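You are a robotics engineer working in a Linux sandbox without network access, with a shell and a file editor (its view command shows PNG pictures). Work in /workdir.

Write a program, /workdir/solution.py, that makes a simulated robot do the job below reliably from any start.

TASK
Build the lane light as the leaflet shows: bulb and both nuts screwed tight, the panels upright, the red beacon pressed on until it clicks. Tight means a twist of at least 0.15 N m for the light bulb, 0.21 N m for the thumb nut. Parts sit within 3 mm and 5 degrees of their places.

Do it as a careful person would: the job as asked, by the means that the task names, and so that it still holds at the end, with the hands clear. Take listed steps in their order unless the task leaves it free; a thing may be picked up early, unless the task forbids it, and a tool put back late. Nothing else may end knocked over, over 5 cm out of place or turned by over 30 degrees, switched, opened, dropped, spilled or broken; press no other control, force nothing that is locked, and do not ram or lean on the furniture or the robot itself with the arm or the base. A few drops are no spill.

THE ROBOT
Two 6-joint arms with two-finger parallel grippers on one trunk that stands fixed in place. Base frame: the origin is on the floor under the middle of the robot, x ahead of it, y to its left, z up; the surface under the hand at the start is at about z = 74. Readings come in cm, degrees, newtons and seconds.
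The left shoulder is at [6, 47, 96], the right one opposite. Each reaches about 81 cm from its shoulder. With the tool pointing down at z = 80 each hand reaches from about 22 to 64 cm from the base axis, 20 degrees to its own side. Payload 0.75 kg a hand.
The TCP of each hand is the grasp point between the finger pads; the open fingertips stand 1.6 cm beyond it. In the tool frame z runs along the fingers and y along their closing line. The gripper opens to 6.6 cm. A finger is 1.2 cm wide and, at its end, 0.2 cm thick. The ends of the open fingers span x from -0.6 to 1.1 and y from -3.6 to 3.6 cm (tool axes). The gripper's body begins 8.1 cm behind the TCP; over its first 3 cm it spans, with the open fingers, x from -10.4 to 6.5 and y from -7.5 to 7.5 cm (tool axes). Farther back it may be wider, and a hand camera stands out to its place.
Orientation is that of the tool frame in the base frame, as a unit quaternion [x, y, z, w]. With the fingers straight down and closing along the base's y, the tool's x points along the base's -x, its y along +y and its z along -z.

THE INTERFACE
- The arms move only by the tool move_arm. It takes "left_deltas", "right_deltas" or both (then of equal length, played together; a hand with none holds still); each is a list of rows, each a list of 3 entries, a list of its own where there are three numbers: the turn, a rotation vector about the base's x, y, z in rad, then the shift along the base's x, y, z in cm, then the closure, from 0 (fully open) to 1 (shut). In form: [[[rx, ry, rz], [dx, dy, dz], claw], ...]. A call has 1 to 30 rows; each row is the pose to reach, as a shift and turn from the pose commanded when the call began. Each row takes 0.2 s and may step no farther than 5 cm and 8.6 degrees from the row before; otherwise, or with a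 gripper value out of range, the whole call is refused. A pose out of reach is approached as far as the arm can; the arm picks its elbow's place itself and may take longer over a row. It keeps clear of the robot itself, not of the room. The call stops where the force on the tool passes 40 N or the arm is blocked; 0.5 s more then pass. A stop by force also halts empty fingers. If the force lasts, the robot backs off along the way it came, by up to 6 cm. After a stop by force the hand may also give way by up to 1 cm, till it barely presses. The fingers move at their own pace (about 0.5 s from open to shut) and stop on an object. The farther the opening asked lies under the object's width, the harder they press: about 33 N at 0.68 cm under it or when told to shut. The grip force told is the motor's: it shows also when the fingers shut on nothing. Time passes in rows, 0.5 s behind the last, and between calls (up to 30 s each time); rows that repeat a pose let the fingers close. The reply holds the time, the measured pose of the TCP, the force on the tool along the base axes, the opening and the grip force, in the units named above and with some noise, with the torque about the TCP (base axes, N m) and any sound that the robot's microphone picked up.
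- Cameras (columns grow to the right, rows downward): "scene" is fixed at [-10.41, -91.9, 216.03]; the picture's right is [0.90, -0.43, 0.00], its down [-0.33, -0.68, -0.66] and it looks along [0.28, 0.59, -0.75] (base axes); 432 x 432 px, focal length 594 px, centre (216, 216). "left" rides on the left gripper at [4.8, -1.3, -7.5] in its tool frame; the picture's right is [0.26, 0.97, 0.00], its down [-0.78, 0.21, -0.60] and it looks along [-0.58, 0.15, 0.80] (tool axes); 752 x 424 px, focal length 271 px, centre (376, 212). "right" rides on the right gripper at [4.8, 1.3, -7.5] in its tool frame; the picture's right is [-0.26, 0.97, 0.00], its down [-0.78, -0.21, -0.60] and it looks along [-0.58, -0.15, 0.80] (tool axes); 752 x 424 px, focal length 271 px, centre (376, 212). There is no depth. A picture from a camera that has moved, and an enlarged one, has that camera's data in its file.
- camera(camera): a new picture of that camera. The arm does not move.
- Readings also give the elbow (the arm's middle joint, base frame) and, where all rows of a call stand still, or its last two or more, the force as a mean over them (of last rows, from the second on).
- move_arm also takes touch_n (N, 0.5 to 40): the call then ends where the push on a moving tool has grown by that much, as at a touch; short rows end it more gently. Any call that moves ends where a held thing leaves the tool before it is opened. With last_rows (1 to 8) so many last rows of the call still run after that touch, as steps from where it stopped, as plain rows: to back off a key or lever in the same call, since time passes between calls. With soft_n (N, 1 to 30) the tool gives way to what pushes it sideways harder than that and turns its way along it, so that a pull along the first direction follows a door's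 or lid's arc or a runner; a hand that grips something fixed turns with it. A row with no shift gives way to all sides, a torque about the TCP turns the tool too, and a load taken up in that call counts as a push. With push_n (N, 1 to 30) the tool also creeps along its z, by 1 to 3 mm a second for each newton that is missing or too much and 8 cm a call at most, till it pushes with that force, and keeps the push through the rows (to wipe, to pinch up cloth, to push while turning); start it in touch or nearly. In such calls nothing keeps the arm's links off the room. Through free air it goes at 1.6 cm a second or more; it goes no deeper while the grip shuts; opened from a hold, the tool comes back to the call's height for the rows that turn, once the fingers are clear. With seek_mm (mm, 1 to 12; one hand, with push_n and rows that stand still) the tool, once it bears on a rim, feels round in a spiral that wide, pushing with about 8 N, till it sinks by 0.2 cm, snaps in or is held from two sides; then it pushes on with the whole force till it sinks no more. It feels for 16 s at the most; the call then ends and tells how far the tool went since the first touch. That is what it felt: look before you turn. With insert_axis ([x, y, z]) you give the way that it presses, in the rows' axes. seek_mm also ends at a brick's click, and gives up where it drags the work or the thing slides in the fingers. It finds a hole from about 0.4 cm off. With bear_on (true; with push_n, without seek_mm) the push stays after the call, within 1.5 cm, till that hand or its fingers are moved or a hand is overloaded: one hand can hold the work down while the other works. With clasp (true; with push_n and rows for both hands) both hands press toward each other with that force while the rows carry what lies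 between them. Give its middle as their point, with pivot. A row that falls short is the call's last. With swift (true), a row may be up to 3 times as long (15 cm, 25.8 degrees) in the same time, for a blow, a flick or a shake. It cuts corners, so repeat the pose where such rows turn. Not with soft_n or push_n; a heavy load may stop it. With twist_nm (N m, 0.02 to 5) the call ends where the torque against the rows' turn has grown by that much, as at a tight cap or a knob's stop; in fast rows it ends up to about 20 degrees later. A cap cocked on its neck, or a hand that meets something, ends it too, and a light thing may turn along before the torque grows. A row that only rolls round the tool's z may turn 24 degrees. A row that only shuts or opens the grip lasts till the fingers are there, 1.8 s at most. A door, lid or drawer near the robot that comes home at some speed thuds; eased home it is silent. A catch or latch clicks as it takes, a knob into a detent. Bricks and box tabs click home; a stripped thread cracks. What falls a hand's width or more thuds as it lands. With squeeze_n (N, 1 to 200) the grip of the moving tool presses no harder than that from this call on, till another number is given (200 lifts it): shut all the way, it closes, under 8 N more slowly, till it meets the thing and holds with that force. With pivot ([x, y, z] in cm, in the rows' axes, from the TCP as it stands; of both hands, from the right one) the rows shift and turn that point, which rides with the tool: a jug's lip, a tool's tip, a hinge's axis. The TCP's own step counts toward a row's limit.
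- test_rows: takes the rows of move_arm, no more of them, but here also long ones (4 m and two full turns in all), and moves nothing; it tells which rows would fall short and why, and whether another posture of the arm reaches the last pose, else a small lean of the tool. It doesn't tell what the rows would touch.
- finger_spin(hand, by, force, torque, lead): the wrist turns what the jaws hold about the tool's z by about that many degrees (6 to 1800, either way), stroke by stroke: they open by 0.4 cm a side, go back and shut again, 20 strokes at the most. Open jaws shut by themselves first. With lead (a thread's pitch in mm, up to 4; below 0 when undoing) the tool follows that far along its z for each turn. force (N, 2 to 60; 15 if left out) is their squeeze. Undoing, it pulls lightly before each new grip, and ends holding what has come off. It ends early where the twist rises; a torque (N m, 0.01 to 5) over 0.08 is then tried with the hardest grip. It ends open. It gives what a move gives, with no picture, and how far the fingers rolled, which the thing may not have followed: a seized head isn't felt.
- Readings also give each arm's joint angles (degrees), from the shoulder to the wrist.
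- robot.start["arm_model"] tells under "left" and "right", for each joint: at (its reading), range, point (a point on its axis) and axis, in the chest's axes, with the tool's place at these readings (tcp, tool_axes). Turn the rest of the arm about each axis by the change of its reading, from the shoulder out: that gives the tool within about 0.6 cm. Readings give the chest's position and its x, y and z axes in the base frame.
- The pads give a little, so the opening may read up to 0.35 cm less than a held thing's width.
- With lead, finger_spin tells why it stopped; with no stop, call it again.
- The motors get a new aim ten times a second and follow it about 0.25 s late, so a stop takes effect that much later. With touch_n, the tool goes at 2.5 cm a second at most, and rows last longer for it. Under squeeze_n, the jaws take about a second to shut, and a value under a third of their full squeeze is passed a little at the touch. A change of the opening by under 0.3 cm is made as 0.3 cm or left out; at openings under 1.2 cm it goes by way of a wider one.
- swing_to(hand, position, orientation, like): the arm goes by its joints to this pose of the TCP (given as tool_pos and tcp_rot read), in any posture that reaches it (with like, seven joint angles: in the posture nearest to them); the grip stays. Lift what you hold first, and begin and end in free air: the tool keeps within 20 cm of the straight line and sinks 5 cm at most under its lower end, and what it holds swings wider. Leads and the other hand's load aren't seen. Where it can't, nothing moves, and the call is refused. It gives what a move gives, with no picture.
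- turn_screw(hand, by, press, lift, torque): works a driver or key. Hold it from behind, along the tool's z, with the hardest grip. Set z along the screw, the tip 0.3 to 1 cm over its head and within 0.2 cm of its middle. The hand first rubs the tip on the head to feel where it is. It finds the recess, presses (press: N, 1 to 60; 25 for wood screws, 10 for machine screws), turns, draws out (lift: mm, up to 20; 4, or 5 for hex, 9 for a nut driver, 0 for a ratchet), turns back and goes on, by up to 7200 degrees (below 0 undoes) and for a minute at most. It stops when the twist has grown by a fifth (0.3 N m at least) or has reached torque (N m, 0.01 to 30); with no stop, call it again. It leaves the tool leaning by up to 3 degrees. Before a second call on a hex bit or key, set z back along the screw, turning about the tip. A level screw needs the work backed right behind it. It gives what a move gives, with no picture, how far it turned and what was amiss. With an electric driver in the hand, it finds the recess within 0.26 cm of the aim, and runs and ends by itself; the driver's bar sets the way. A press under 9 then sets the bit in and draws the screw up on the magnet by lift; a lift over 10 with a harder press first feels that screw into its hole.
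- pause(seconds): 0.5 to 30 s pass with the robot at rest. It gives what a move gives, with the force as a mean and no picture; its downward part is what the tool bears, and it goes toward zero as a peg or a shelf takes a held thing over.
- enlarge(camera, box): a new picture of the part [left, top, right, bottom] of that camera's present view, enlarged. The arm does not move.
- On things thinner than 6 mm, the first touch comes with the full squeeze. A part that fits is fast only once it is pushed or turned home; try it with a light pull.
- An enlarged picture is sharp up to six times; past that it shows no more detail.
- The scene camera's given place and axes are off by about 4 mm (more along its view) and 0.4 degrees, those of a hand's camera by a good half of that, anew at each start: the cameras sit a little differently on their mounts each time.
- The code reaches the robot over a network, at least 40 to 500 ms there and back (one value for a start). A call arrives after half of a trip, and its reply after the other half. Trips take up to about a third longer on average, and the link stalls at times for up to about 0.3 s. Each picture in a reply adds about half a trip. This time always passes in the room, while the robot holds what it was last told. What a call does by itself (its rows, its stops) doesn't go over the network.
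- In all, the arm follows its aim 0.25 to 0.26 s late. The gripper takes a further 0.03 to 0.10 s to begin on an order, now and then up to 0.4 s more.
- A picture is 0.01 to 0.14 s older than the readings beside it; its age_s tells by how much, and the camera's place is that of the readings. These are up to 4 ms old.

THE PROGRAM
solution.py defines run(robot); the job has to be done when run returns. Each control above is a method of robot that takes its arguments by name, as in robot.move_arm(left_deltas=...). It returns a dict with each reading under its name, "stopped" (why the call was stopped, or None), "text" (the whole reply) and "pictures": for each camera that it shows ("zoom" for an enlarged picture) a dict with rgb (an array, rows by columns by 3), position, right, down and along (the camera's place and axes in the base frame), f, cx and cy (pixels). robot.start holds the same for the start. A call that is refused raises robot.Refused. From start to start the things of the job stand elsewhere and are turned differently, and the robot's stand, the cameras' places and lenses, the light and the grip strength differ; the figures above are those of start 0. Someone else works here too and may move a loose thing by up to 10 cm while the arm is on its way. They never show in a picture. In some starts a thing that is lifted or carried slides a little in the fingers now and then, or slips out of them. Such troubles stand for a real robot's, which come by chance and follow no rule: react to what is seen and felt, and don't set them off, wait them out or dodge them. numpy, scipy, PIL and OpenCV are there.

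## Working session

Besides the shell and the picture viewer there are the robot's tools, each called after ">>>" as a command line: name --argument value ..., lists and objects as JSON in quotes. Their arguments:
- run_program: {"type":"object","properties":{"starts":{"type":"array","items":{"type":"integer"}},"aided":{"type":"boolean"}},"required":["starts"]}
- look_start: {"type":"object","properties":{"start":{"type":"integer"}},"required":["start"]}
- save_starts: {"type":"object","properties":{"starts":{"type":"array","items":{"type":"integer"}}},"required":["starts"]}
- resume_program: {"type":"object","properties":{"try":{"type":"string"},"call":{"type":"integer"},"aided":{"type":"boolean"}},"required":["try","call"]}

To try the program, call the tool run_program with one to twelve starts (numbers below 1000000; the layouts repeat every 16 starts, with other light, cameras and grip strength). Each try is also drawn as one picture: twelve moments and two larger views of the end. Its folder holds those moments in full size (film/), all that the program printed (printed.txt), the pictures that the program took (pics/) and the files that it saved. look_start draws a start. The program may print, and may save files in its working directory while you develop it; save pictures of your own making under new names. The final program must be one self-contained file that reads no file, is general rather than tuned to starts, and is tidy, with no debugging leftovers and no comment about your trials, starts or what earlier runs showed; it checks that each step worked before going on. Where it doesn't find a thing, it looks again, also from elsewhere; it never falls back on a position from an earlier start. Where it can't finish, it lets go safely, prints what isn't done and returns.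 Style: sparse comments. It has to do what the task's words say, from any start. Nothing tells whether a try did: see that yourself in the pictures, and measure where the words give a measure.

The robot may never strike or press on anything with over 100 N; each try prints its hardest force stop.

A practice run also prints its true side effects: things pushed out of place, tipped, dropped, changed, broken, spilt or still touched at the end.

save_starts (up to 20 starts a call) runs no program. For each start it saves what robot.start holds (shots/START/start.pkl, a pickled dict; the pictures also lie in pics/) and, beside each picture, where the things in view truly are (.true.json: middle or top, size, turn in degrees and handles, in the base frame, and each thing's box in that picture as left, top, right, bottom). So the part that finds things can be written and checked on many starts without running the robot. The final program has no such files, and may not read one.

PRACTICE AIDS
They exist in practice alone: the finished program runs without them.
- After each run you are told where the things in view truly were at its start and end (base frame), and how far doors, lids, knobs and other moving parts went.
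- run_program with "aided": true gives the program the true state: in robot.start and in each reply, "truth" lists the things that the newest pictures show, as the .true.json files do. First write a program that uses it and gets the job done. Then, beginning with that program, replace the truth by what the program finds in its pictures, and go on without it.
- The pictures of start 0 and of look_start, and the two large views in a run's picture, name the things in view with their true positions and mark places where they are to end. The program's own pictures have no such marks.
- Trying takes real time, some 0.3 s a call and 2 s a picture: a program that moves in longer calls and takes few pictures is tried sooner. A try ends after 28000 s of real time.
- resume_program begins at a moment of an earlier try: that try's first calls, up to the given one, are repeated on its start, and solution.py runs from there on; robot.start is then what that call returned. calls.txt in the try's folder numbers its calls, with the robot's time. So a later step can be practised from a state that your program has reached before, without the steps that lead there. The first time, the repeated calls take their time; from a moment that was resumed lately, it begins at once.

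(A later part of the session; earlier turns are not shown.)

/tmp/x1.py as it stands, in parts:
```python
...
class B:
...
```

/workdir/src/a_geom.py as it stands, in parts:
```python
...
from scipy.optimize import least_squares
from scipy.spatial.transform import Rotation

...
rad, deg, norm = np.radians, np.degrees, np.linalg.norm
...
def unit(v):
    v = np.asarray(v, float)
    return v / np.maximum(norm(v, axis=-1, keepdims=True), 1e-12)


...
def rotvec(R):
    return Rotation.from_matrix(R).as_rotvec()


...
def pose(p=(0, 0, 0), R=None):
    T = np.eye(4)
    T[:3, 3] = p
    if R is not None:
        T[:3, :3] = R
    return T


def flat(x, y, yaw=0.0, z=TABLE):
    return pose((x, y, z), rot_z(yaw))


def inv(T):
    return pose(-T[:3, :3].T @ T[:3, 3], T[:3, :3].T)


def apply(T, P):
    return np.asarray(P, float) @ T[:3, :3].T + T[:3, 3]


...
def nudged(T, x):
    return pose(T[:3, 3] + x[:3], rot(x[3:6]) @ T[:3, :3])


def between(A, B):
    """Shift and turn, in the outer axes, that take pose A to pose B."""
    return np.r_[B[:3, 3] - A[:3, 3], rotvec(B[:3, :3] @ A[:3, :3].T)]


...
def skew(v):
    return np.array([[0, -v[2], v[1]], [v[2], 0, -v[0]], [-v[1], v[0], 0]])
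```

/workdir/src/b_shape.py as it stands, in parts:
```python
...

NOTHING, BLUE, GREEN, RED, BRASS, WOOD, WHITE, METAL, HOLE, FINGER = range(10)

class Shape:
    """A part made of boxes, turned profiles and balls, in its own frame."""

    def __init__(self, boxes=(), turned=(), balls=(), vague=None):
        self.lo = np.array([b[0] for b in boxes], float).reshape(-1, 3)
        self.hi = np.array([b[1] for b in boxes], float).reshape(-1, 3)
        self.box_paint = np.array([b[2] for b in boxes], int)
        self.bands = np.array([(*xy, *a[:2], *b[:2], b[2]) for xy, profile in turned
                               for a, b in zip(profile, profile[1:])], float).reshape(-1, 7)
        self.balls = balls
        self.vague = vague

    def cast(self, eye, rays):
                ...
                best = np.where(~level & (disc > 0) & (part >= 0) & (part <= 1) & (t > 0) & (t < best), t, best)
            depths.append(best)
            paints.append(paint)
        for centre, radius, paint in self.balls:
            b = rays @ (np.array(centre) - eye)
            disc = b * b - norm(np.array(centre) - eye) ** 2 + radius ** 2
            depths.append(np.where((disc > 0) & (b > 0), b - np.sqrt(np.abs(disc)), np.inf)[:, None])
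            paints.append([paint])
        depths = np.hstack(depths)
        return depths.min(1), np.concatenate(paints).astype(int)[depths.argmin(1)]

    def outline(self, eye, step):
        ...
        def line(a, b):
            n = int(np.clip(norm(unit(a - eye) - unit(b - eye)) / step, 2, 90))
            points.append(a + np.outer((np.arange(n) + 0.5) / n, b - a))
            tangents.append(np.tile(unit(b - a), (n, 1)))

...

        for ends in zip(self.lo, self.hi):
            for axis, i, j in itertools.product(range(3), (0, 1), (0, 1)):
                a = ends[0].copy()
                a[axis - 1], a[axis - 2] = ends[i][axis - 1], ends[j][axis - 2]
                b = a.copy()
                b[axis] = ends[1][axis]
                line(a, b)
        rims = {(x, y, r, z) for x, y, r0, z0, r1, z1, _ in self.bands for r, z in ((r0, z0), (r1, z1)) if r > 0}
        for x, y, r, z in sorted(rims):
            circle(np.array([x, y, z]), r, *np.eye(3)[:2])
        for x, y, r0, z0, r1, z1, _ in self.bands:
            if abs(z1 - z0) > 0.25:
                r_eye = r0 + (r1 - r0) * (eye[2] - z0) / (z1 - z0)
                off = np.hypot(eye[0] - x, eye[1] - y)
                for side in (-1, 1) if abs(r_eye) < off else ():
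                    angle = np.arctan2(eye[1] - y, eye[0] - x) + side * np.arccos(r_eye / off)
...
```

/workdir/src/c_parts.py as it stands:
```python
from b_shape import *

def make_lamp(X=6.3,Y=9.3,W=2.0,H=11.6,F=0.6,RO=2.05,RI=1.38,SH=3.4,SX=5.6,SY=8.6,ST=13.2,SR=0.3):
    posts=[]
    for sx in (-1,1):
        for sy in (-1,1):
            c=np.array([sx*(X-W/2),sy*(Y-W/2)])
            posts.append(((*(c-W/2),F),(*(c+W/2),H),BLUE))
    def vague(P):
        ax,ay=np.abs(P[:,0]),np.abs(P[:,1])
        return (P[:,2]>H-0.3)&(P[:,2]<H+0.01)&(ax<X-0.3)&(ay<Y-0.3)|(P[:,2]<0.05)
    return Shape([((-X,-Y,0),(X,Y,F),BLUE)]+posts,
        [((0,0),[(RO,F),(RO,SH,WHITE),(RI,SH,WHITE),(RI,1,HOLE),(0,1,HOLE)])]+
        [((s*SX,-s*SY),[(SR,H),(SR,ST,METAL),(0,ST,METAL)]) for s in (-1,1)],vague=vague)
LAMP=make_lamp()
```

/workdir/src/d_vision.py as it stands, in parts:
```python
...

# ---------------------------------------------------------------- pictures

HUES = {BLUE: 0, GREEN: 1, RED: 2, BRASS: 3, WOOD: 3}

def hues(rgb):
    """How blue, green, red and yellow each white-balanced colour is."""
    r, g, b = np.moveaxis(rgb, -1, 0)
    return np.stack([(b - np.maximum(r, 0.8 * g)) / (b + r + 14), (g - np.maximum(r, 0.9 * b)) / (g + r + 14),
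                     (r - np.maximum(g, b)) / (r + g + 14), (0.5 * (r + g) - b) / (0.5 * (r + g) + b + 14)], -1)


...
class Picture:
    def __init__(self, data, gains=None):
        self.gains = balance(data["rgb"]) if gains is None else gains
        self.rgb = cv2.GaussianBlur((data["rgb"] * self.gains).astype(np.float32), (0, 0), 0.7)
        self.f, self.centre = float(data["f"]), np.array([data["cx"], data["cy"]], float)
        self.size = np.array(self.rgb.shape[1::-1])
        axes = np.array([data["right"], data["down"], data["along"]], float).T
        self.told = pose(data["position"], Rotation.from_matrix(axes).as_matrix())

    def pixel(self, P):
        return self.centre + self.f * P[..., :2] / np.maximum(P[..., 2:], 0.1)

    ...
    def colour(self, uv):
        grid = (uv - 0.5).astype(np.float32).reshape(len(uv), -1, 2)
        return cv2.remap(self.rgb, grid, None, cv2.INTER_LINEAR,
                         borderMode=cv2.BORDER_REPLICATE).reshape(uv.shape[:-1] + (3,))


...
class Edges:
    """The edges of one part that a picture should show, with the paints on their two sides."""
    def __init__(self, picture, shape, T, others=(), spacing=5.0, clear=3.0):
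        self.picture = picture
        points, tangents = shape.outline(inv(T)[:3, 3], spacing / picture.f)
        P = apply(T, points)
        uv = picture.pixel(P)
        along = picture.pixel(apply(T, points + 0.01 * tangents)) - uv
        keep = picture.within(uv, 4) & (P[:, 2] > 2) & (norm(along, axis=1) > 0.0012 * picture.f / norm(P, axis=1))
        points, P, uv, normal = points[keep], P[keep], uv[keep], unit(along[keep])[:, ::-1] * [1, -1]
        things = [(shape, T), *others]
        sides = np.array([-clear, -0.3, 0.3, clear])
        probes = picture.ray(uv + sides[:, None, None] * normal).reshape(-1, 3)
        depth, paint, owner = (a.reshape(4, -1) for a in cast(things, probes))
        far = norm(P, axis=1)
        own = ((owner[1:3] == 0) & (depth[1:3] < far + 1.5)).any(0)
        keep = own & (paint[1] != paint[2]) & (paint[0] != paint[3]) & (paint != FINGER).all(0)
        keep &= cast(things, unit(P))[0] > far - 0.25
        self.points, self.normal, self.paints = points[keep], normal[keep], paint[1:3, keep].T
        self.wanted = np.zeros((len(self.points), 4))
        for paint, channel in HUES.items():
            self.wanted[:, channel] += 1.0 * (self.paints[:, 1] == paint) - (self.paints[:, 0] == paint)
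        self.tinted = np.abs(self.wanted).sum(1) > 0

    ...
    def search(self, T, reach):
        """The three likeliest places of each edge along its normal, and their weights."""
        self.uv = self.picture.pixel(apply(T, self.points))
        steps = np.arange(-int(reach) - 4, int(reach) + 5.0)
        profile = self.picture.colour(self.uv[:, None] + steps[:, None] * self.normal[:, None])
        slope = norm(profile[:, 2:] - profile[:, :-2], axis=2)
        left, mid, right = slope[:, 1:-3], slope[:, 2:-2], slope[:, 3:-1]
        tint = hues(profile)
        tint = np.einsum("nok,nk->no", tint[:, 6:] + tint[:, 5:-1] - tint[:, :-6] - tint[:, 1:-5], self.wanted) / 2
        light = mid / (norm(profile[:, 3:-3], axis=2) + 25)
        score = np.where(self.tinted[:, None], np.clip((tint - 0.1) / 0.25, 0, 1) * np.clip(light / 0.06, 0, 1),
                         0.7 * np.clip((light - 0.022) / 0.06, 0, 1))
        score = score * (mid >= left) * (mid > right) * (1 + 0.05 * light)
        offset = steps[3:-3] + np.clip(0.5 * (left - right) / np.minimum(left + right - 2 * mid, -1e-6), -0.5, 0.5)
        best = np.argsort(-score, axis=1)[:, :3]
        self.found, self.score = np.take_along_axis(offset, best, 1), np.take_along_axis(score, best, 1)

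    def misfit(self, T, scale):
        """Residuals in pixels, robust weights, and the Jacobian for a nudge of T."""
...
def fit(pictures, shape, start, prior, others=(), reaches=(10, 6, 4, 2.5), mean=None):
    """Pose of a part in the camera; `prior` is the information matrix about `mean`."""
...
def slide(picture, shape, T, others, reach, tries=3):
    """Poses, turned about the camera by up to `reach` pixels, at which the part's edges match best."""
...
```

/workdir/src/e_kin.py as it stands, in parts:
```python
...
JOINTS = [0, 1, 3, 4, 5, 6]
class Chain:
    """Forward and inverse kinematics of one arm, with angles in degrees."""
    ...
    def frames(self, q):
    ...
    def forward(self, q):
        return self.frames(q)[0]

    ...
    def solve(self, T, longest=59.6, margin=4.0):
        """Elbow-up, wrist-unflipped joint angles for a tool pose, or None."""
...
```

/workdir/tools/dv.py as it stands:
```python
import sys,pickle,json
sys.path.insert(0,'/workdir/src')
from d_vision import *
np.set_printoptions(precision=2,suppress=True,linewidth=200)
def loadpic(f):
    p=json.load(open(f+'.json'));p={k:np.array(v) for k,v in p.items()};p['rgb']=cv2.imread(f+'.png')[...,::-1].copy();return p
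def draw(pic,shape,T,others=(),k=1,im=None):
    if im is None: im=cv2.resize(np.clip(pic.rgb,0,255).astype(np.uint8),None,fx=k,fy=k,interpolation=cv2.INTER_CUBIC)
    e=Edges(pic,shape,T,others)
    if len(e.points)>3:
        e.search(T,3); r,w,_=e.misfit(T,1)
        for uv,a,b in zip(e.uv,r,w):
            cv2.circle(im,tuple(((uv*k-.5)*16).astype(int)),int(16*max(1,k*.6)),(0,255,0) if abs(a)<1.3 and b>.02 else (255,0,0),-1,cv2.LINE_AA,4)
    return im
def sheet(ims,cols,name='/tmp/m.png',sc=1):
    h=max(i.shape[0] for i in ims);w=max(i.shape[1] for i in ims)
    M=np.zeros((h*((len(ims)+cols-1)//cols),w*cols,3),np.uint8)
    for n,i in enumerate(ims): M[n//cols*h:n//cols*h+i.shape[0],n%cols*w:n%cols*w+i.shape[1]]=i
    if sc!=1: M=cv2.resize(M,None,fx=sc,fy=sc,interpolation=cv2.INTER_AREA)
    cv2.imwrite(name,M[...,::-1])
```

View /tmp/m.png

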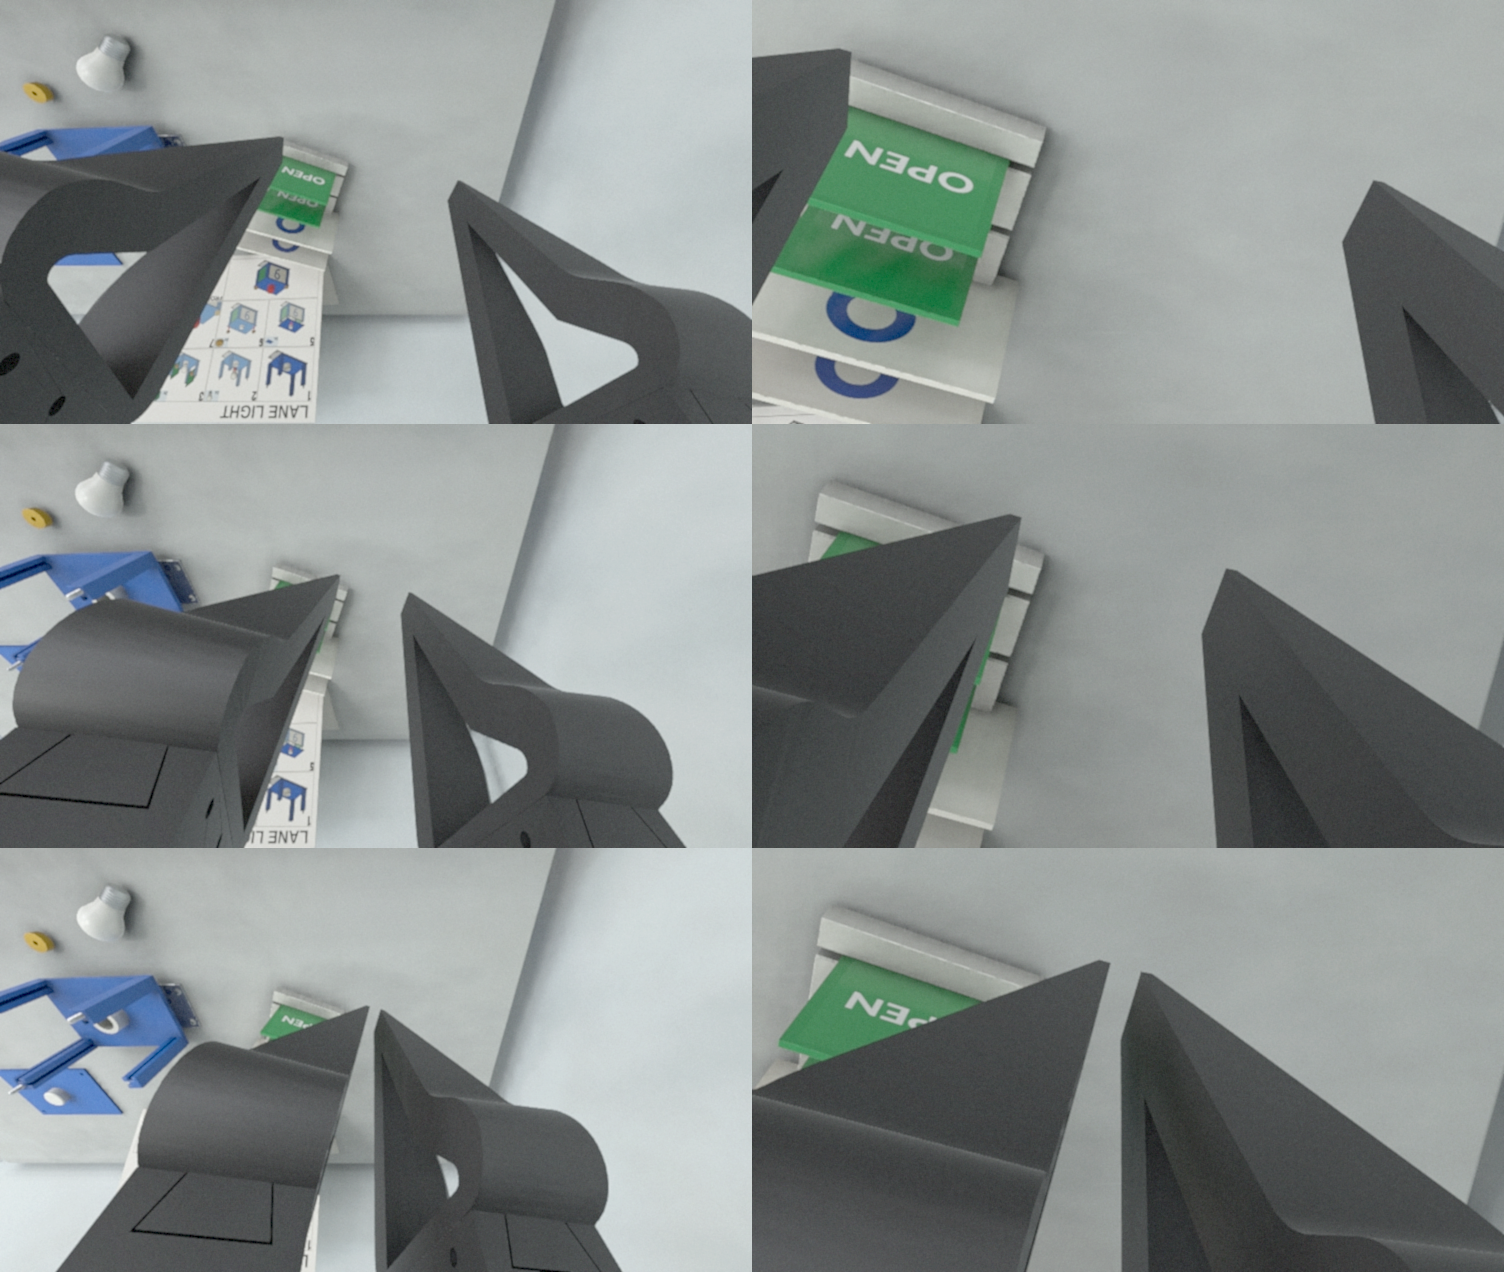

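```bash
cd /workdir; python3 - <<'E'
import sys;sys.path.insert(0,'/workdir/tools')
from dv import *
L=pickle.load(open('runs/006_start3/log.pkl','rb'))
F=[l for l in L if l['tag']=='finger']
def TT(l): h=l['cam'];r=l['read'];return pose(r[h+'_tool_pos'],Rotation.from_quat(r[h+'_tcp_rot']).as_matrix())
for h in ('left','right'):
    Ms=[inv(TT(l))@Picture(l['pic']).told for l in L if l['cam']==h]
    print(h,np.mean([m[:3,3] for m in Ms],0).round(3).tolist(),Rotation.from_matrix([m[:3,:3] for m in Ms]).mean().as_rotvec().round(4).tolist())
    if h=='left': M=pose(np.mean([m[:3,3] for m in Ms],0),Rotation.from_matrix([m[:3,:3] for m in Ms]).mean().as_matrix())
def ray(i,uv): return M[:3,:3]@Picture(F[i]['pic']).ray(uv)
def tri(obs):
    A=[];b=[]
    for i,uv,s in obs:
        d=ray(i,uv);o=M[:3,3].copy();g=F[i]['read']['left_finger_gap']/2
        o[1]=s*o[1]-g;d[1]*=s
        P=np.eye(3)-np.outer(d,d);A.append(P);b.append(P@o)
    x=np.linalg.lstsq(np.vstack(A),np.hstack(b),rcond=None)[0];return x,np.abs(np.vstack(A)@x-np.hstack(b)).max()
print('A',tri([(1,(99,52),-1),(1,(623,181),1),(5,(269,93),-1),(5,(475,145),1),(7,(358,114),-1),(7,(390,124),1)]))
print('B',tri([(1,(93,127),-1),(1,(591,242),1),(5,(450,210),1),(7,(369,192),1)]))
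for uv in [(458,181),(448,201),(470,320),(489,423),(520,235),(570,274),(620,288),(660,305),(680,345),(675,380),(650,400),(720,423)]:
    d=ray(0,uv);t=(3.3-M[1,3])/d[1];P=M[:3,3]+t*d;print(uv,P,round(deg(np.arctan2(d[0],d[2])),1))
for uv in [(381,162),(440,203),(510,250),(560,255),(590,275),(600,290),(607,335),(598,370),(640,423)]:
    d=ray(6,uv);print(uv,round(deg(np.arctan2(d[0],d[2])),1),'y per xz dist',round(d[1]/np.hypot(d[0],d[2]),3))
E
```

```text
left [4.874, -1.229, -7.55] [-0.5438, -0.4187, 1.2652]
right [4.771, 1.175, -7.45] [-0.4483, -0.5825, 1.76]
A (array([0.41, 0.08, 2.04]), np.float64(0.1490067363060419))
B (array([-0.46, -0.02,  1.73]), np.float64(0.194302646820187))
(458, 181) [0.46 3.3  1.8 ] -25.3
(448, 201) [-0.52  3.3   1.78] -30.0
(470, 320) [-1.47  3.3  -3.06] -54.7
(489, 423) [-1.93  3.3  -5.41] -72.6
(520, 235) [ 1.52  3.3  -2.57] -34.0
(570, 274) [ 1.97  3.3  -4.17] -40.7
(620, 288) [ 2.51  3.3  -4.89] -41.7
(660, 305) [ 2.77  3.3  -5.36] -44.0
(680, 345) [ 2.6   3.3  -5.83] -52.8
(675, 380) [ 2.26  3.3  -6.1 ] -60.9
(650, 400) [ 1.82  3.3  -6.17] -65.7
(720, 423) [ 2.35  3.3  -6.56] -68.5
(381, 162) -25.2 y per xz dist 0.131
(440, 203) -30.8 y per xz dist 0.391
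(510, 250) -37.9 y per xz dist 0.724
(560, 255) -36.7 y per xz dist 0.955
(590, 275) -40.0 y per xz dist 1.114
(600, 290) -43.1 y per xz dist 1.172
(607, 335) -53.3 y per xz dist 1.205
(598, 370) -61.0 y per xz dist 1.135
(640, 423) -70.1 y per xz dist 1.265
```

```bash
cd /workdir; python3 - <<'E'
s=open('src/b_shape.py').read()
s=s.replace('''    """A part made of boxes, turned profiles and balls, in its own frame."""

    def __init__(self, boxes=(), turned=(), balls=(), vague=None):''','''    """A part made of boxes, turned profiles, balls and convex hulls, in its own frame."""

    def __init__(self, boxes=(), turned=(), balls=(), hulls=(), vague=None):''')
s=s.replace('''        self.balls = balls
''','''        self.balls = balls
        self.hulls = [(ConvexHull(corners), paint) for corners, paint in hulls]
''')
s=s.replace('''        depths = np.hstack(depths)
''','''        for hull, paint in self.hulls:
            rate = rays @ hull.equations[:, :3].T + 1e-12
            t = -(hull.equations @ np.r_[eye, 1]) / rate
            near, far = np.where(rate < 0, t, -np.inf).max(1), np.where(rate > 0, t, np.inf).min(1)
            depths.append(np.where((near < far) & (near > 0), near, np.inf)[:, None])
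            paints.append([paint])
        depths = np.hstack(depths)
''')
s=s.replace('''        rims = {''','''        for hull, _ in self.hulls:
            facing = hull.equations @ np.r_[eye, 1] > 0
            for face, corner in zip(*np.nonzero(facing[:, None] & ~facing[hull.neighbors])):
                line(*hull.points[np.delete(hull.simplices[face], corner)])
        rims = {''')
s=s.replace("HOLE, FINGER = range(10)","DARK, FINGER = range(10)")
open('src/b_shape.py','w').write(s)
s=open('src/a_geom.py').read()
s=s.replace("from scipy.spatial.transform","from scipy.spatial import ConvexHull\nfrom scipy.spatial.transform")
open('src/a_geom.py','w').write(s)
s=open('src/c_parts.py').read().replace('HOLE','DARK')
s+='''
def make_fingers(gap, paint=FINGER, grow=0.0, p=(0.5,-0.5,1.6,0.15,1.85,-1.6,2.15,0.0,2.15)):
    xa,xb,zt,th,xf,xk,w,y0,wb=p
    g=grow
    tip=[(x,y,zt+g) for x in (xa+g,xb-g) for y in (y0-g/2,th+g)]+[(xf+g,y0-g/2,-3.7),(xf+g,w+g,-3.7),(xk-g,y0-g/2,-3.7),(xk-g,wb+g,-3.7)]
    knuckle=[(x+g*np.sign(x),y,z) for x,z in ((1.85,-3.6),(2.5,-4.8),(2.8,-5.4),(2.4,-8),(-2.2,-8),(-1.6,-3.6)) for y in (-g/2,2.2+g)]
    return Shape(hulls=[((np.array(c)+[0,gap/2,0])*[1,s,1],paint) for c in (tip,knuckle) for s in (-1,1)],vague=lambda P:P[:,2]<-2.2)
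'''
open('src/c_parts.py','w').write(s)
s=open('src/d_vision.py').read()
s=s.replace("WOOD: 3}","WOOD: 3, DARK: 4}").replace("red and yellow each","red, yellow and dark each")
s=s.replace("(0.5 * (r + g) + b + 14)], -1)","(0.5 * (r + g) + b + 14),\n                     -0.6 * np.log(r + g + b + 30)], -1)").replace("np.zeros((len(self.points), 4))","np.zeros((len(self.points), 5))")
open('src/d_vision.py','w').write(s)
E
cat > /tmp/t2.py <<'E'
import sys;sys.path.insert(0,'/workdir/tools')
from dv import *
def TT(r,h): return pose(r[h+'_tool_pos'],Rotation.from_quat(r[h+'_tcp_rot']).as_matrix())
for s in range(0,16,5):
    d=pickle.load(open(f'shots/{s}/start.pkl','rb'))
    print(s,[(inv(TT(d,h))@Picture(d['pictures'][h]).told)[:3,3] for h in ('left','right')])
D=[]
for s in (2,3,4):
    L=pickle.load(open(f'runs/006_start{s}/log.pkl','rb'))
    for h in ('left','right'):
        Ms=[inv(TT(l['read'],h))@Picture(l['pic']).told for l in L if l['cam']==h]
        M=pose(np.mean([m[:3,3] for m in Ms],0),Rotation.from_matrix([m[:3,:3] for m in Ms]).mean().as_matrix())
        F=[l for l in L if l['tag']=='finger' and l['cam']==h]
        V=[]
        for i in range(0,8,2):
            a=Picture(F[i]['pic']);V.append((F[i]['read'][h+'_finger_gap'],a,Picture(F[i+1]['pic'],a.gains)))
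        D.append((s,h,M,V))
p=np.array((0.5,-0.5,1.6,0.15,1.85,-1.6,2.15,0.0,2.15))
prior=np.diag([1/.15**2]*3+[1/rad(.25)**2]*3)
X=[np.zeros(6) for _ in D]
for it in range(5):
    obs=[]
    for k,(s,h,M,V) in enumerate(D):
        T=inv(nudged(M,X[k]))
        for gap,a,z in V:
            S=make_fingers(gap,DARK,0,p)
            if it==0: T=fit([a,z],S,T,prior*.3,mean=inv(M)).T; X[k]=between(M,inv(T))
            e=Edges(z,S,T,spacing=8);e.search(T,10 if it<2 else 4);r,w,_=e.misfit(T,3)
            j=(e.score/(1+(e.found/3)**2)**2).argmax(1);uv=e.uv+e.normal*e.found[np.arange(len(j)),j][:,None]
            ok=w>0.1
            # which hull edge
            obs.append((k,gap,z,uv[ok],e.points[ok]))
    def edges(p,gap):
        xa,xb,zt,th,xf,xk,w,y0,wb=p
        E=np.array([[(xa,y0,zt),(xf,y0,-3.7)],[(xa,th,zt),(xf,w,-3.7)],[(xb,y0,zt),(xk,y0,-3.7)],[(xa,y0,zt),(xb,y0,zt)],[(xa,y0,zt),(xa,th,zt)],[(xb,th,zt),(xk,wb,-3.7)]])+[0,gap/2,0]
        return np.vstack([E,E*[1,-1,1]])
    ids=[]
    for k,gap,z,uv,P in obs:
        E=edges(p,gap);d=unit(E[:,1]-E[:,0]);ids.append(norm(np.cross(P[:,None]-E[:,0],d),axis=2).argmin(1))
    def res(x):
        q=x[:9];out=[(q-p0)/sp]
        for (k,gap,z,uv,P),i in zip(obs,ids):
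            E=apply(inv(nudged(D[k][2],x[9+6*k:15+6*k])),edges(q,gap))[i]
            n=unit(np.cross(E[:,0],E[:,1]));out.append((n*z.ray(uv)).sum(1)*z.f/1.5)
        out.append(x[9:]*np.tile(np.sqrt(np.diag(prior)),6))
        return np.concatenate(out)
    p0=np.array((0.5,-0.5,1.6,0.15,1.85,-1.6,2.15,0.0,2.15));sp=np.array([1,1,1,.3,1,1,1,.2,.05])
    r=least_squares(res,np.r_[p,np.ravel(X)],loss='soft_l1');p=r.x[:9];X=list(r.x[9:].reshape(-1,6))
    print(p.round(3).tolist(),np.median(np.abs(r.fun))*1.5,np.percentile(np.abs(r.fun),90)*1.5)
for (s,h,M,V),x in zip(D,X): print(s,h,M[:3,3],x[:3],deg(x[3:]),M[:3,3]+x[:3])
pickle.dump({(s,h):nudged(M,x) for (s,h,M,V),x in zip(D,X)},open('/tmp/mounts.pkl','wb'))
s,h,M,V=D[1]
sheet([draw(V[i][2],make_fingers(V[i][0],DARK,0,p),inv(nudged(M,X[1]))) for i in (0,3)],2)
E
python3 /tmp/t2.py
```

```text
0 [array([ 4.86, -1.21, -7.58]), array([ 4.77,  1.16, -7.45])]
5 [array([ 4.86, -1.23, -7.55]), array([ 4.79,  1.18, -7.44])]
10 [array([ 4.85, -1.21, -7.56]), array([ 4.77,  1.18, -7.46])]
15 [array([ 4.93, -1.26, -7.5 ]), array([ 4.75,  1.19, -7.47])]
[0.831, -0.155, 1.649, 0.153, 1.945, -1.137, 2.447, 0.008, 2.15] 0.34195632178270835 1.6627226191865407
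[0.816, -0.179, 1.686, 0.151, 1.94, -1.146, 2.454, 0.018, 2.15] 0.34118848467550045 1.6323839406618994
[0.813, -0.183, 1.69, 0.152, 1.937, -1.147, 2.459, 0.02, 2.15] 0.32754893178169947 1.7387393592261984
[0.813, -0.184, 1.692, 0.152, 1.937, -1.146, 2.461, 0.02, 2.15] 0.32558734879618006 1.7427066039776553
[0.813, -0.185, 1.692, 0.152, 1.937, -1.146, 2.459, 0.02, 2.15] 0.32219569939082765 1.7481798312943697
2 left [ 4.87 -1.22 -7.56] [-0.35 -0.04  0.21] [ 0.01 -0.16  0.15] [ 4.52 -1.26 -7.34]
2 right [ 4.78  1.18 -7.44] [ 0.08  0.08 -0.1 ] [-0.05 -0.11 -0.05] [ 4.86  1.25 -7.54]
3 left [ 4.87 -1.23 -7.55] [0.22 0.12 0.02] [ 0.04  0.04 -0.2 ] [ 5.09 -1.11 -7.53]
3 right [ 4.77  1.17 -7.45] [-0.12  0.23 -0.03] [ 0.13 -0.03 -0.06] [ 4.65  1.4  -7.48]
4 left [ 4.87 -1.23 -7.56] [-0.14 -0.18  0.05] [ 0.08  0.09 -0.12] [ 4.73 -1.41 -7.51]
4 right [ 4.77  1.17 -7.45] [ 0.19  0.23 -0.1 ] [-0.22  0.12 -0.09] [ 4.96  1.4  -7.55]
```

View /tmp/m.png

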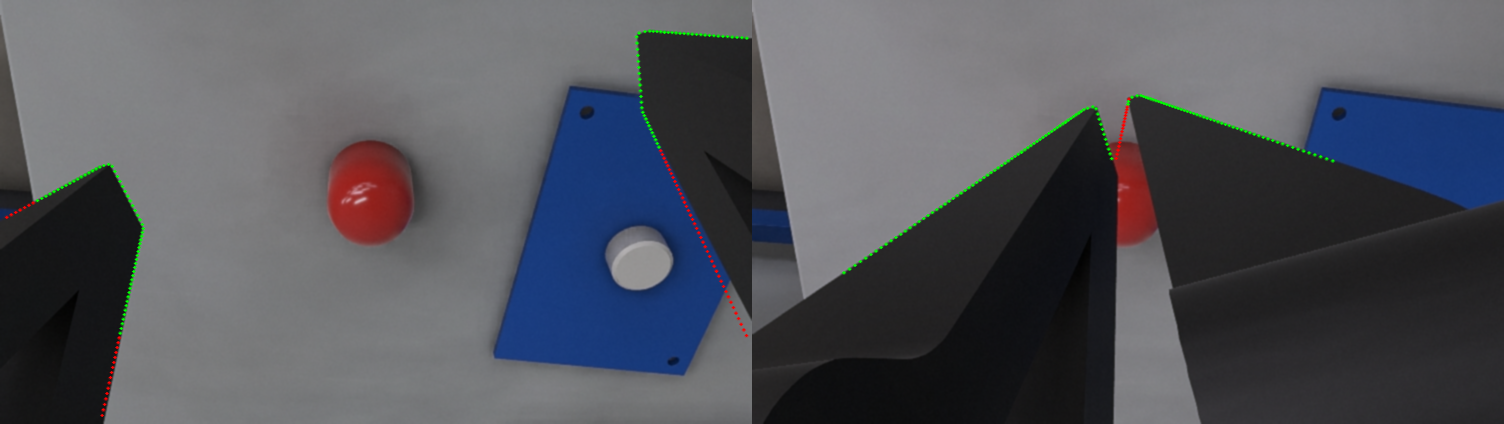

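```bash
cd /workdir; python3 - <<'E'
s=open('src/c_parts.py').read()
s=s.replace("(xf+g,y0-g/2,-3.7)","(xf+g,wb-g/2,-3.7)").replace("(xk-g,y0-g/2,-3.7),(xk-g,wb+g,-3.7)","(xk-g,wb-g/2,-3.7),(xk-g,w+g,-3.7)").replace("for y in (-g/2,2.2+g)","for y in (wb-g/2,w+g)")
open('src/c_parts.py','w').write(s)
s=open('/tmp/t2.py').read()
s=s.replace("(xf,y0,-3.7)","(xf,wb,-3.7)").replace("(xk,wb,-3.7)","(xk,w,-3.7)").replace("(xk,y0,-3.7)","(xk,wb,-3.7)").replace("(0.5,-0.5,1.6,0.15,1.85,-1.6,2.15,0.0,2.15)","(0.8,-0.2,1.65,0.15,1.9,-1.1,2.45,0.0,0.4)").replace(".2,.05]",".2,.5]").replace("range(0,16,5)","()")
open('/tmp/t2.py','w').write(s)
E
python3 /tmp/t2.py | tail -7
```

```text
[0.892, -0.106, 1.627, 0.163, 1.927, -2.035, 2.559, -0.007, 0.527] 0.30249555337594886 0.7945501653310658
2 left [ 4.87 -1.22 -7.56] [-0.34 -0.04  0.21] [-0.06  0.13  0.22] [ 4.53 -1.27 -7.35]
2 right [ 4.78  1.18 -7.44] [ 0.09  0.1  -0.1 ] [ 0.1   0.11 -0.05] [ 4.87  1.28 -7.54]
3 left [ 4.87 -1.23 -7.55] [0.25 0.1  0.02] [-0.06  0.19 -0.17] [ 5.12 -1.13 -7.53]
3 right [ 4.77  1.17 -7.45] [-0.11  0.24 -0.04] [ 0.22  0.22 -0.14] [ 4.66  1.41 -7.49]
4 left [ 4.87 -1.23 -7.56] [-0.12 -0.19  0.05] [-0.    0.33 -0.06] [ 4.75 -1.42 -7.51]
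4 right [ 4.77  1.17 -7.45] [ 0.21  0.24 -0.09] [-0.11  0.31 -0.14] [ 4.98  1.41 -7.54]
```

```bash
cd /workdir; sed -i 's/p=(0.5,-0.5,1.6,0.15,1.85,-1.6,2.15,0.0,2.15)/p=(0.87,-0.13,1.63,0.16,1.91,-2.05,2.56,0.0,0.53)/' src/c_parts.py; cat > /tmp/t3.py <<'E'
import sys;sys.path.insert(0,'/workdir/tools')
from dv import *
MO=pickle.load(open('/tmp/mounts.pkl','rb'))
P=dict(X=6.3,Y=9.3,W=2.0,H=11.8,F=0.6,RO=2.05,RI=1.38,SH=3.4,SX=5.6,SY=8.6,ST=13.4,SR=0.3)
def prior_cam(T,sp,sr):
    A=np.eye(6);A[:3,3:]=-skew(T[:3,3])
    C=A@np.diag([sp**2]*3+[rad(sr)**2]*3)@A.T
    return np.linalg.inv(C)
V=[]
for s,C in ((2,(52,6)),(3,(47,-6)),(4,(47,10))):
    L=pickle.load(open(f'runs/006_start{s}/log.pkl','rb'))
    W=flat(*C);S=make_lamp(**P)
    a=Picture(L[0]['pic']);z=Picture(L[1]['pic'],a.gains);T0=inv(a.told)@W
    f=max((fit([a,z],S,T,prior_cam(T0,2,.3)+np.diag([0,0,0,1,1,1.])*0) for T in slide(a,S,T0,(),12)),key=lambda f:f.count)
    W=a.told@f.T; print(s,W[:3,3],deg(rotvec(W[:3,:3])),f.share)
    V.append(dict(s=s,h='scene',pic=z,T=f.T,o=[],share=f.share))
    W=flat(*W[:2,3])
    for l in L:
        if l['tag']!='view':continue
        h=l['cam'];pic=Picture(l['pic']);pic.rgb=pic.rgb.astype(np.float16).astype(np.float32);o=[(make_fingers(0.4,FINGER,0.1),inv(MO[s,h]))]
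        T0=inv(pic.told)@W
        f=max((fit([pic],S,T,prior_cam(T0,1.5,4),o,reaches=(14,10,6,4,2.5),mean=T0) for T in slide(pic,S,T0,o,50,4)),key=lambda f:f.count)
        V.append(dict(s=s,h=h,pic=pic,T=f.T,o=o,share=f.share,read=l['read'],told=pic.told))
    print([round(float(v['share']),2) for v in V[-44:]])
def morph(X,A,B):
    X=X.copy();ax,ay=np.abs(X[:,0]),np.abs(X[:,1]);r=np.hypot(ax,ay)
    sock=r<2.6; stud=(np.hypot(ax-A['SX'],ay-A['SY'])<A['SR']+.01)&(X[:,2]>A['H']-.01); rest=~sock&~stud
    o=X.copy()
    o[sock,:2]*=(np.interp(r[sock],[0,A['RI'],A['RO']],[0,B['RI'],B['RO']])/np.maximum(r[sock],1e-6))[:,None]
    o[sock,2]=np.interp(X[sock,2],[A['F'],A['SH']],[B['F'],B['SH']])
    sg=np.sign(X[stud,:2]);o[stud,:2]=sg*[B['SX'],B['SY']]+(X[stud,:2]-sg*[A['SX'],A['SY']])*B['SR']/A['SR']
    o[stud,2]=np.interp(X[stud,2],[A['H'],A['ST']],[B['H'],B['ST']])
    for k,n in ((0,'X'),(1,'Y')): o[rest,k]=np.sign(X[rest,k])*np.interp(np.abs(X[rest,k]),[0,A[n]-A['W'],A[n]],[0,B[n]-B['W'],B[n]])
    o[rest,2]=np.interp(X[rest,2],[0,A['F'],A['H']],[0,B['F'],B['H']])
    return o
names=[k for k in P if k not in('Y','F')]
for it in range(5):
    S=make_lamp(**P);n=len(names)+1;H=np.eye(n)*1e-3;g=np.zeros(n);allr=[]
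    for v in V:
        if v['share']<.6: continue
        f=fit([v['pic']],S,v['T'],np.eye(6)*.01,v['o'],reaches=(4,2.5));v['T']=f.T;v['info']=f.info;v['share']=f.share
        e=Edges(v['pic'],S,f.T,v['o']);e.search(f.T,5 if it<3 else 3);r,w,J=e.misfit(f.T,3 if it<3 else 1)
        Jp=[((v['pic'].pixel(apply(f.T,morph(e.points,P,{**P,k:P[k]+.01})))-e.uv)*e.normal).sum(1)/.01 for k in names]
        Jp.append(e.wanted[:,0]);Jp=np.array(Jp).T
        Q=Jp-J@np.linalg.solve((J.T*w)@J+np.eye(6)*1e-3,(J.T*w)@Jp);H+=(Q.T*w)@Q;g+=(Q.T*w)@r;allr.append(r[w>.2])
    d=-np.linalg.solve(H,g)
    for k,x in zip(names,d):P[k]+=x
    print({k:round(float(x),3) for k,x in P.items()},'bias px',d[-1].round(2),'rms',np.concatenate(allr).std().round(3),np.mean([v['share'] for v in V]).round(2))
pickle.dump([{k:x for k,x in v.items() if k not in('pic','o')} for v in V],open('/tmp/views.pkl','wb'))
E
python3 /tmp/t3.py
```

```text
2 [51.63  7.16 75.28] [-0.12 -0.28 -0.54] 0.6881188118811881
[0.97, 0.91, 0.7, 0.9, 0.86, 0.97, 0.93, 0.96, 0.99, 0.91, 0.9, 0.96, 0.96, 0.93, 0.93, 0.91, 0.98, 0.97, 0.9, 0.95, 0.97, 0.99, 0.94, 0.96, 0.91, 0.9, 0.92, 0.98, 0.91, 0.96, 0.96, 0.97, 0.95, 0.93, 0.93, 0.87, 0.94, 0.89, 0.9, 0.96, 0.92, 0.93, 0.91, 0.91]
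3 [46.32 -5.89 74.7 ] [-0.08  0.04  0.17] 0.9238329238329238
[0.92, 0.91, 0.93, 0.96, 0.94, 0.89, 0.93, 0.88, 0.89, 0.93, 0.89, 0.95, 0.97, 0.84, 0.87, 0.89, 0.89, 0.96, 0.96, 0.94, 0.87, 0.93, 0.95, 0.94, 0.98, 0.89, 0.93, 0.93, 0.99, 0.96, 0.91, 0.96, 0.98, 0.89, 0.97, 0.97, 0.97, 0.98, 0.97, 0.93, 0.95, 0.91, 0.97, 1.0]
4 [47.   10.34 74.55] [ 0.25 -0.02  0.19] 0.8516624040920716
[0.93, 0.91, 0.83, 0.87, 0.95, 0.94, 0.92, 0.95, 0.96, 0.91, 0.94, 0.94, 0.95, 0.96, 0.94, 0.98, 0.85, 0.89, 0.96, 0.85, 0.93, 0.96, 0.99, 0.96, 0.94, 0.93, 0.96, 0.96, 0.92, 0.94, 0.87, 0.98, 0.86, 0.92, 0.97, 0.81, 0.83, 0.95, 0.99, 0.98, 0.98, 0.92, 0.99, 0.91]
{'X': 6.271, 'Y': 9.3, 'W': 2.035, 'H': 11.733, 'F': 0.6, 'RO': 1.978, 'RI': 1.332, 'SH': 3.123, 'SX': 5.554, 'SY': 8.586, 'ST': 13.173, 'SR': 0.285} bias px 0.47 rms 0.607 0.93
{'X': 6.27, 'Y': 9.3, 'W': 2.044, 'H': 11.711, 'F': 0.6, 'RO': 1.973, 'RI': 1.333, 'SH': 3.079, 'SX': 5.538, 'SY': 8.574, 'ST': 13.117, 'SR': 0.279} bias px 0.52 rms 0.54 0.95
{'X': 6.27, 'Y': 9.3, 'W': 2.045, 'H': 11.703, 'F': 0.6, 'RO': 1.973, 'RI': 1.333, 'SH': 3.071, 'SX': 5.529, 'SY': 8.568, 'ST': 13.098, 'SR': 0.274} bias px 0.52 rms 0.581 0.94
{'X': 6.271, 'Y': 9.3, 'W': 2.045, 'H': 11.701, 'F': 0.6, 'RO': 1.972, 'RI': 1.332, 'SH': 3.072, 'SX': 5.519, 'SY': 8.561, 'ST': 13.084, 'SR': 0.268} bias px 0.44 rms 0.438 0.94
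{'X': 6.271, 'Y': 9.3, 'W': 2.047, 'H': 11.7, 'F': 0.6, 'RO': 1.971, 'RI': 1.332, 'SH': 3.07, 'SX': 5.511, 'SY': 8.556, 'ST': 13.074, 'SR': 0.263} bias px 0.44 rms 0.44 0.94
```

```bash
cd /workdir; python3 - <<'E'
s=open('src/d_vision.py').read()
s=s.replace('''        self.rgb = cv2.GaussianBlur((data["rgb"] * self.gains).astype(np.float32), (0, 0), 0.7)
''','''        self.linear = cv2.GaussianBlur((data["rgb"] * self.gains / 128).astype(np.float32) ** GAMMA, (0, 0), 0.7)
''')
s=s.replace("self.size = np.array(self.rgb.shape[1::-1])","self.size = np.array(self.linear.shape[1::-1])")
s=s.replace('''        return cv2.remap(self.rgb, grid, None, cv2.INTER_LINEAR,
                         borderMode=cv2.BORDER_REPLICATE).reshape(uv.shape[:-1] + (3,))
''','''        linear = cv2.remap(self.linear, grid, None, cv2.INTER_LINEAR, borderMode=cv2.BORDER_REPLICATE)
        return 128 * linear.reshape(uv.shape[:-1] + (3,)) ** (1 / GAMMA)

    @property
    def rgb(self):
        return 128 * self.linear ** (1 / GAMMA)
''')
s=s.replace('''        slope = norm(profile[:, 2:] - profile[:, :-2], axis=2)
''','''        linear = (profile / 128) ** GAMMA
        slope = norm(linear[:, 2:] - linear[:, :-2], axis=2)
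''')
s=s.replace("light = mid / (norm(profile[:, 3:-3], axis=2) + 25)","light = norm(profile[:, 4:-2] - profile[:, 2:-4], axis=2) / (norm(profile[:, 3:-3], axis=2) + 25)")
s=s.replace("HUES = {","GAMMA = 2.2\nHUES = {")
open('src/d_vision.py','w').write(s)
E
sed -i 's/pic.rgb=pic.rgb.astype(np.float16).astype(np.float32);//; s/^P=dict.*/P=dict(X=6.3,Y=9.3,W=2.0,H=11.7,F=0.6,RO=2.0,RI=1.33,SH=3.1,SX=5.5,SY=8.5,ST=13.1,SR=0.28)/; s/^    print(\[round.*//' /tmp/t3.py; python3 /tmp/t3.py
```

```text
2 [51.58  7.19 75.39] [ 0.03 -0.08 -0.51] 0.7925
3 [46.32 -5.9  74.75] [-0.1  -0.04  0.18] 0.9037037037037037
4 [46.94 10.3  74.69] [0.13 0.18 0.13] 0.9335038363171355
{'X': 6.273, 'Y': 9.3, 'W': 2.038, 'H': 11.737, 'F': 0.6, 'RO': 1.981, 'RI': 1.353, 'SH': 3.089, 'SX': 5.493, 'SY': 8.53, 'ST': 13.098, 'SR': 0.27} bias px 0.27 rms 0.462 0.94
{'X': 6.269, 'Y': 9.3, 'W': 2.043, 'H': 11.739, 'F': 0.6, 'RO': 1.98, 'RI': 1.354, 'SH': 3.088, 'SX': 5.501, 'SY': 8.55, 'ST': 13.098, 'SR': 0.271} bias px 0.28 rms 0.439 0.95
{'X': 6.269, 'Y': 9.3, 'W': 2.042, 'H': 11.74, 'F': 0.6, 'RO': 1.98, 'RI': 1.354, 'SH': 3.088, 'SX': 5.509, 'SY': 8.555, 'ST': 13.107, 'SR': 0.274} bias px 0.28 rms 0.444 0.95
{'X': 6.269, 'Y': 9.3, 'W': 2.042, 'H': 11.732, 'F': 0.6, 'RO': 1.979, 'RI': 1.353, 'SH': 3.087, 'SX': 5.507, 'SY': 8.557, 'ST': 13.097, 'SR': 0.272} bias px 0.24 rms 0.311 0.95
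{'X': 6.269, 'Y': 9.3, 'W': 2.042, 'H': 11.73, 'F': 0.6, 'RO': 1.979, 'RI': 1.353, 'SH': 3.086, 'SX': 5.505, 'SY': 8.557, 'ST': 13.093, 'SR': 0.271} bias px 0.24 rms 0.311 0.95
```

```bash
cd /workdir; python3 - <<'E'
s=open('src/d_vision.py').read()
s=s.replace('''        best = np.argsort(-score, axis=1)[:, :3]
''','''        offset -= BLEED * self.wanted[:, :4].sum(1, keepdims=True)
        best = np.argsort(-score, axis=1)[:, :3]
''').replace("GAMMA = 2.2\n","GAMMA = 2.2\nBLEED = 0.28\n")
open('src/d_vision.py','w').write(s)
s=open('src/c_parts.py').read()
s=s.replace("X=6.3,Y=9.3,W=2.0,H=11.6,F=0.6,RO=2.05,RI=1.38,SH=3.4,SX=5.6,SY=8.6,ST=13.2,SR=0.3","X=6.28,Y=9.3,W=2.04,H=11.74,F=0.6,RO=1.98,RI=1.355,SH=3.09,SX=5.52,SY=8.55,ST=13.1,SR=0.275")
open('src/c_parts.py','w').write(s)
E
cat > /tmp/t4.py <<'E'
import sys;sys.path.insert(0,'/workdir/tools')
from dv import *
from e_kin import *
V=pickle.load(open('/tmp/views.pkl','rb'));MO=pickle.load(open('/tmp/mounts.pkl','rb'))
def TT(r,h): return pose(r[h+'_tool_pos'],Rotation.from_quat(r[h+'_tcp_rot']).as_matrix())
def grav(c,q):
    T,ax,pt=c.frames(q)
    coms=[((pt[1]+pt[2])/2,0.8,2),((pt[2]+pt[4])/2,0.75,4),(pt[4]+0.45*(T[:3,3]-pt[4])-0.8*T[:3,0],0.85,6)]
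    return np.array([sum(ax[j]@np.cross(p-pt[j],[0,0,-9.81*m])/100 for p,m,n in coms if j<n) for j in range(6)]),T,ax,pt
for s in (2,3,4):
    d=pickle.load(open(f'shots/{s}/start.pkl','rb'))
    sc=[v for v in V if v['s']==s and v['h']=='scene'][0]
    for h in ('left','right'):
        c=Chain(d['arm_model'][h],np.array(d['chest position']))
        U=[v for v in V if v['s']==s and v['h']==h and v['share']>.85]
        M0=pose(np.mean([(inv(TT(v['read'],h))@v['told'])[:3,3] for v in U],0),Rotation.from_matrix([(inv(TT(v['read'],h))@v['told'])[:3,:3] for v in U]).mean().as_matrix())
        Q=[np.array(v['read'][h+'_joint angles'])[JOINTS] for v in U]
        G=[grav(c,q) for q in Q]
        dirs=[np.sign(b-a) for a,b in zip([Q[0]]+Q,Q)]
        W0={2:(51.6,7,74.4),3:(46.3,-5.9,74.4),4:(47,10.3,74.4)}[s]
        def res(x,mode):
            W=flat(*(W0[:2]+x[:2]),x[2],W0[2]+x[3]);M=nudged(MO[s,h],x[4:10]*[1,1,1,rad(1),rad(1),rad(1)]);out=[]
            for v,q,(tau,T,ax,pt),sg in zip(U,Q,G,dirs):
                dq=x[10:16]+(mode>0)*x[16:22]*tau+(mode>1)*x[22:28]*np.tanh(tau/0.05)*(np.arange(6)>2)+(mode>2)*x[28:34]*sg+(mode>3)*(x[34:40]*np.sin(rad(q))+x[40:46]*np.cos(rad(q)))
                Tt=c.forward(q+dq)@inv(T)@v['told']@inv(M0)
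                Tm=W@inv(v['T'])@inv(M)
                e=between(Tt,Tm);out.append(np.r_[e[:3],deg(e[3:])])
            return np.array(out)
        pr=np.r_[.5,.5,.3,.2,[.03]*3,[.2]*3,[2]*6,[2]*6,[1]*6,[1]*6,[1]*12]
        for mode in range(5):
            r=least_squares(lambda x:np.r_[(res(x,mode)/([.05]*3+[.15]*3)).ravel(),x/pr],np.zeros(46),loss='soft_l1');x=r.x
            print(s,h,mode,'rms',res(x,mode).std(0),*(['off',x[10:16],'flex',x[16:22]] if mode in(1,3) else []),*(['play',x[25:28],'dir',x[28:34]] if mode==3 else []))
E
python3 /tmp/t4.py
```

```text
2 left 0 rms [0.06 0.06 0.09 0.16 0.11 0.08]
2 left 1 rms [0.06 0.06 0.08 0.16 0.11 0.08] off [ 0.27  0.37  0.08 -1.15  1.31  1.7 ] flex [-0.   -0.02 -0.16  0.05 -0.    0.19]
2 left 2 rms [0.06 0.06 0.08 0.16 0.11 0.08]
2 left 3 rms [0.06 0.06 0.07 0.16 0.11 0.09] off [ 0.26  0.22  0.22 -1.15  1.38  1.66] flex [ 0.   -0.   -0.22 -0.1   0.38 -0.08] play [ 0.05 -0.08  0.01] dir [0.02 0.02 0.12 0.01 0.12 0.03]
2 left 4 rms [0.05 0.05 0.06 0.14 0.11 0.07]
2 right 0 rms [0.09 0.08 0.1  0.17 0.18 0.18]
2 right 1 rms [0.09 0.09 0.1  0.15 0.14 0.18] off [-0.29  0.81 -0.49 -0.26 -0.31 -0.3 ] flex [-0.   -0.   -0.05 -0.29 -0.21 -0.58]
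2 right 2 rms [0.09 0.09 0.1  0.15 0.15 0.18]
2 right 3 rms [0.08 0.08 0.11 0.13 0.13 0.18] off [-0.28  0.42 -0.64 -0.28 -0.24 -0.33] flex [-0.    0.04 -0.   -0.34  0.16 -0.01] play [ 0.06 -0.11 -0.08] dir [ 0.04 -0.    0.08  0.06  0.05  0.06]
2 right 4 rms [0.07 0.07 0.09 0.15 0.12 0.19]
3 left 0 rms [0.08 0.09 0.12 0.21 0.16 0.11]
3 left 1 rms [0.08 0.09 0.1  0.22 0.16 0.1 ] off [-0.33  0.45  2.4   0.49 -0.98  2.47] flex [-0.   -0.03 -0.7  -0.24  0.42 -1.53]
3 left 2 rms [0.07 0.09 0.1  0.22 0.17 0.1 ]
3 left 3 rms [0.07 0.09 0.08 0.24 0.16 0.14] off [-0.34  0.59  1.25  0.49 -0.63  2.5 ] flex [ 0.   -0.03 -0.45 -0.47  0.5  -0.18] play [ 0.06 -0.32 -0.1 ] dir [ 0.01  0.08  0.22 -0.01  0.17 -0.02]
3 left 4 rms [0.05 0.07 0.07 0.21 0.12 0.16]
3 right 0 rms [0.11 0.07 0.11 0.2  0.25 0.09]
3 right 1 rms [0.1  0.07 0.1  0.19 0.26 0.07] off [-0.53 -0.4   1.78  2.22 -0.95  0.7 ] flex [ 0.    0.01 -0.41  0.15  0.35 -0.87]
3 right 2 rms [0.1  0.07 0.1  0.18 0.25 0.07]
3 right 3 rms [0.1  0.07 0.1  0.19 0.25 0.09] off [-0.5  -0.22  1.4   2.21 -0.94  0.75] flex [ 0.    0.01 -0.36 -0.14  0.25  0.05] play [ 0.01  0.01 -0.08] dir [-0.03  0.03  0.12 -0.07  0.09 -0.02]
3 right 4 rms [0.06 0.07 0.07 0.18 0.22 0.09]
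4 left 0 rms [0.07 0.09 0.1  0.2  0.16 0.11]
4 left 1 rms [0.07 0.09 0.1  0.2  0.16 0.11] off [ 0.37 -0.15  0.05 -1.92 -0.73 -1.6 ] flex [-0.   -0.    0.08  0.38 -0.07  0.12]
4 left 2 rms [0.07 0.09 0.1  0.2  0.16 0.1 ]
4 left 3 rms [0.07 0.08 0.09 0.17 0.17 0.12] off [ 0.37 -0.43  0.73 -1.93 -0.61 -1.57] flex [-0.    0.03 -0.12  0.29  0.64 -0.04] play [ 0.08 -0.09 -0.07] dir [ 0.06  0.03  0.17  0.07  0.17 -0.06]
4 left 4 rms [0.06 0.07 0.07 0.17 0.16 0.1 ]
4 right 0 rms [0.08 0.07 0.06 0.07 0.14 0.08]
4 right 1 rms [0.08 0.07 0.05 0.08 0.14 0.08] off [-0.67  0.29  0.73  2.53  0.33 -1.91] flex [-0.   -0.03 -0.28 -0.04  0.28 -0.09]
4 right 2 rms [0.07 0.07 0.05 0.08 0.15 0.08]
4 right 3 rms [0.07 0.07 0.05 0.08 0.14 0.1 ] off [-0.64 -0.14  0.85  2.52  0.34 -1.87] flex [-0.   -0.01 -0.25 -0.07  0.29  0.16] play [ 0.02  0.03 -0.05] dir [ 0.06  0.    0.03  0.03  0.01 -0.04]
4 right 4 rms [0.05 0.03 0.05 0.07 0.13 0.09]
```

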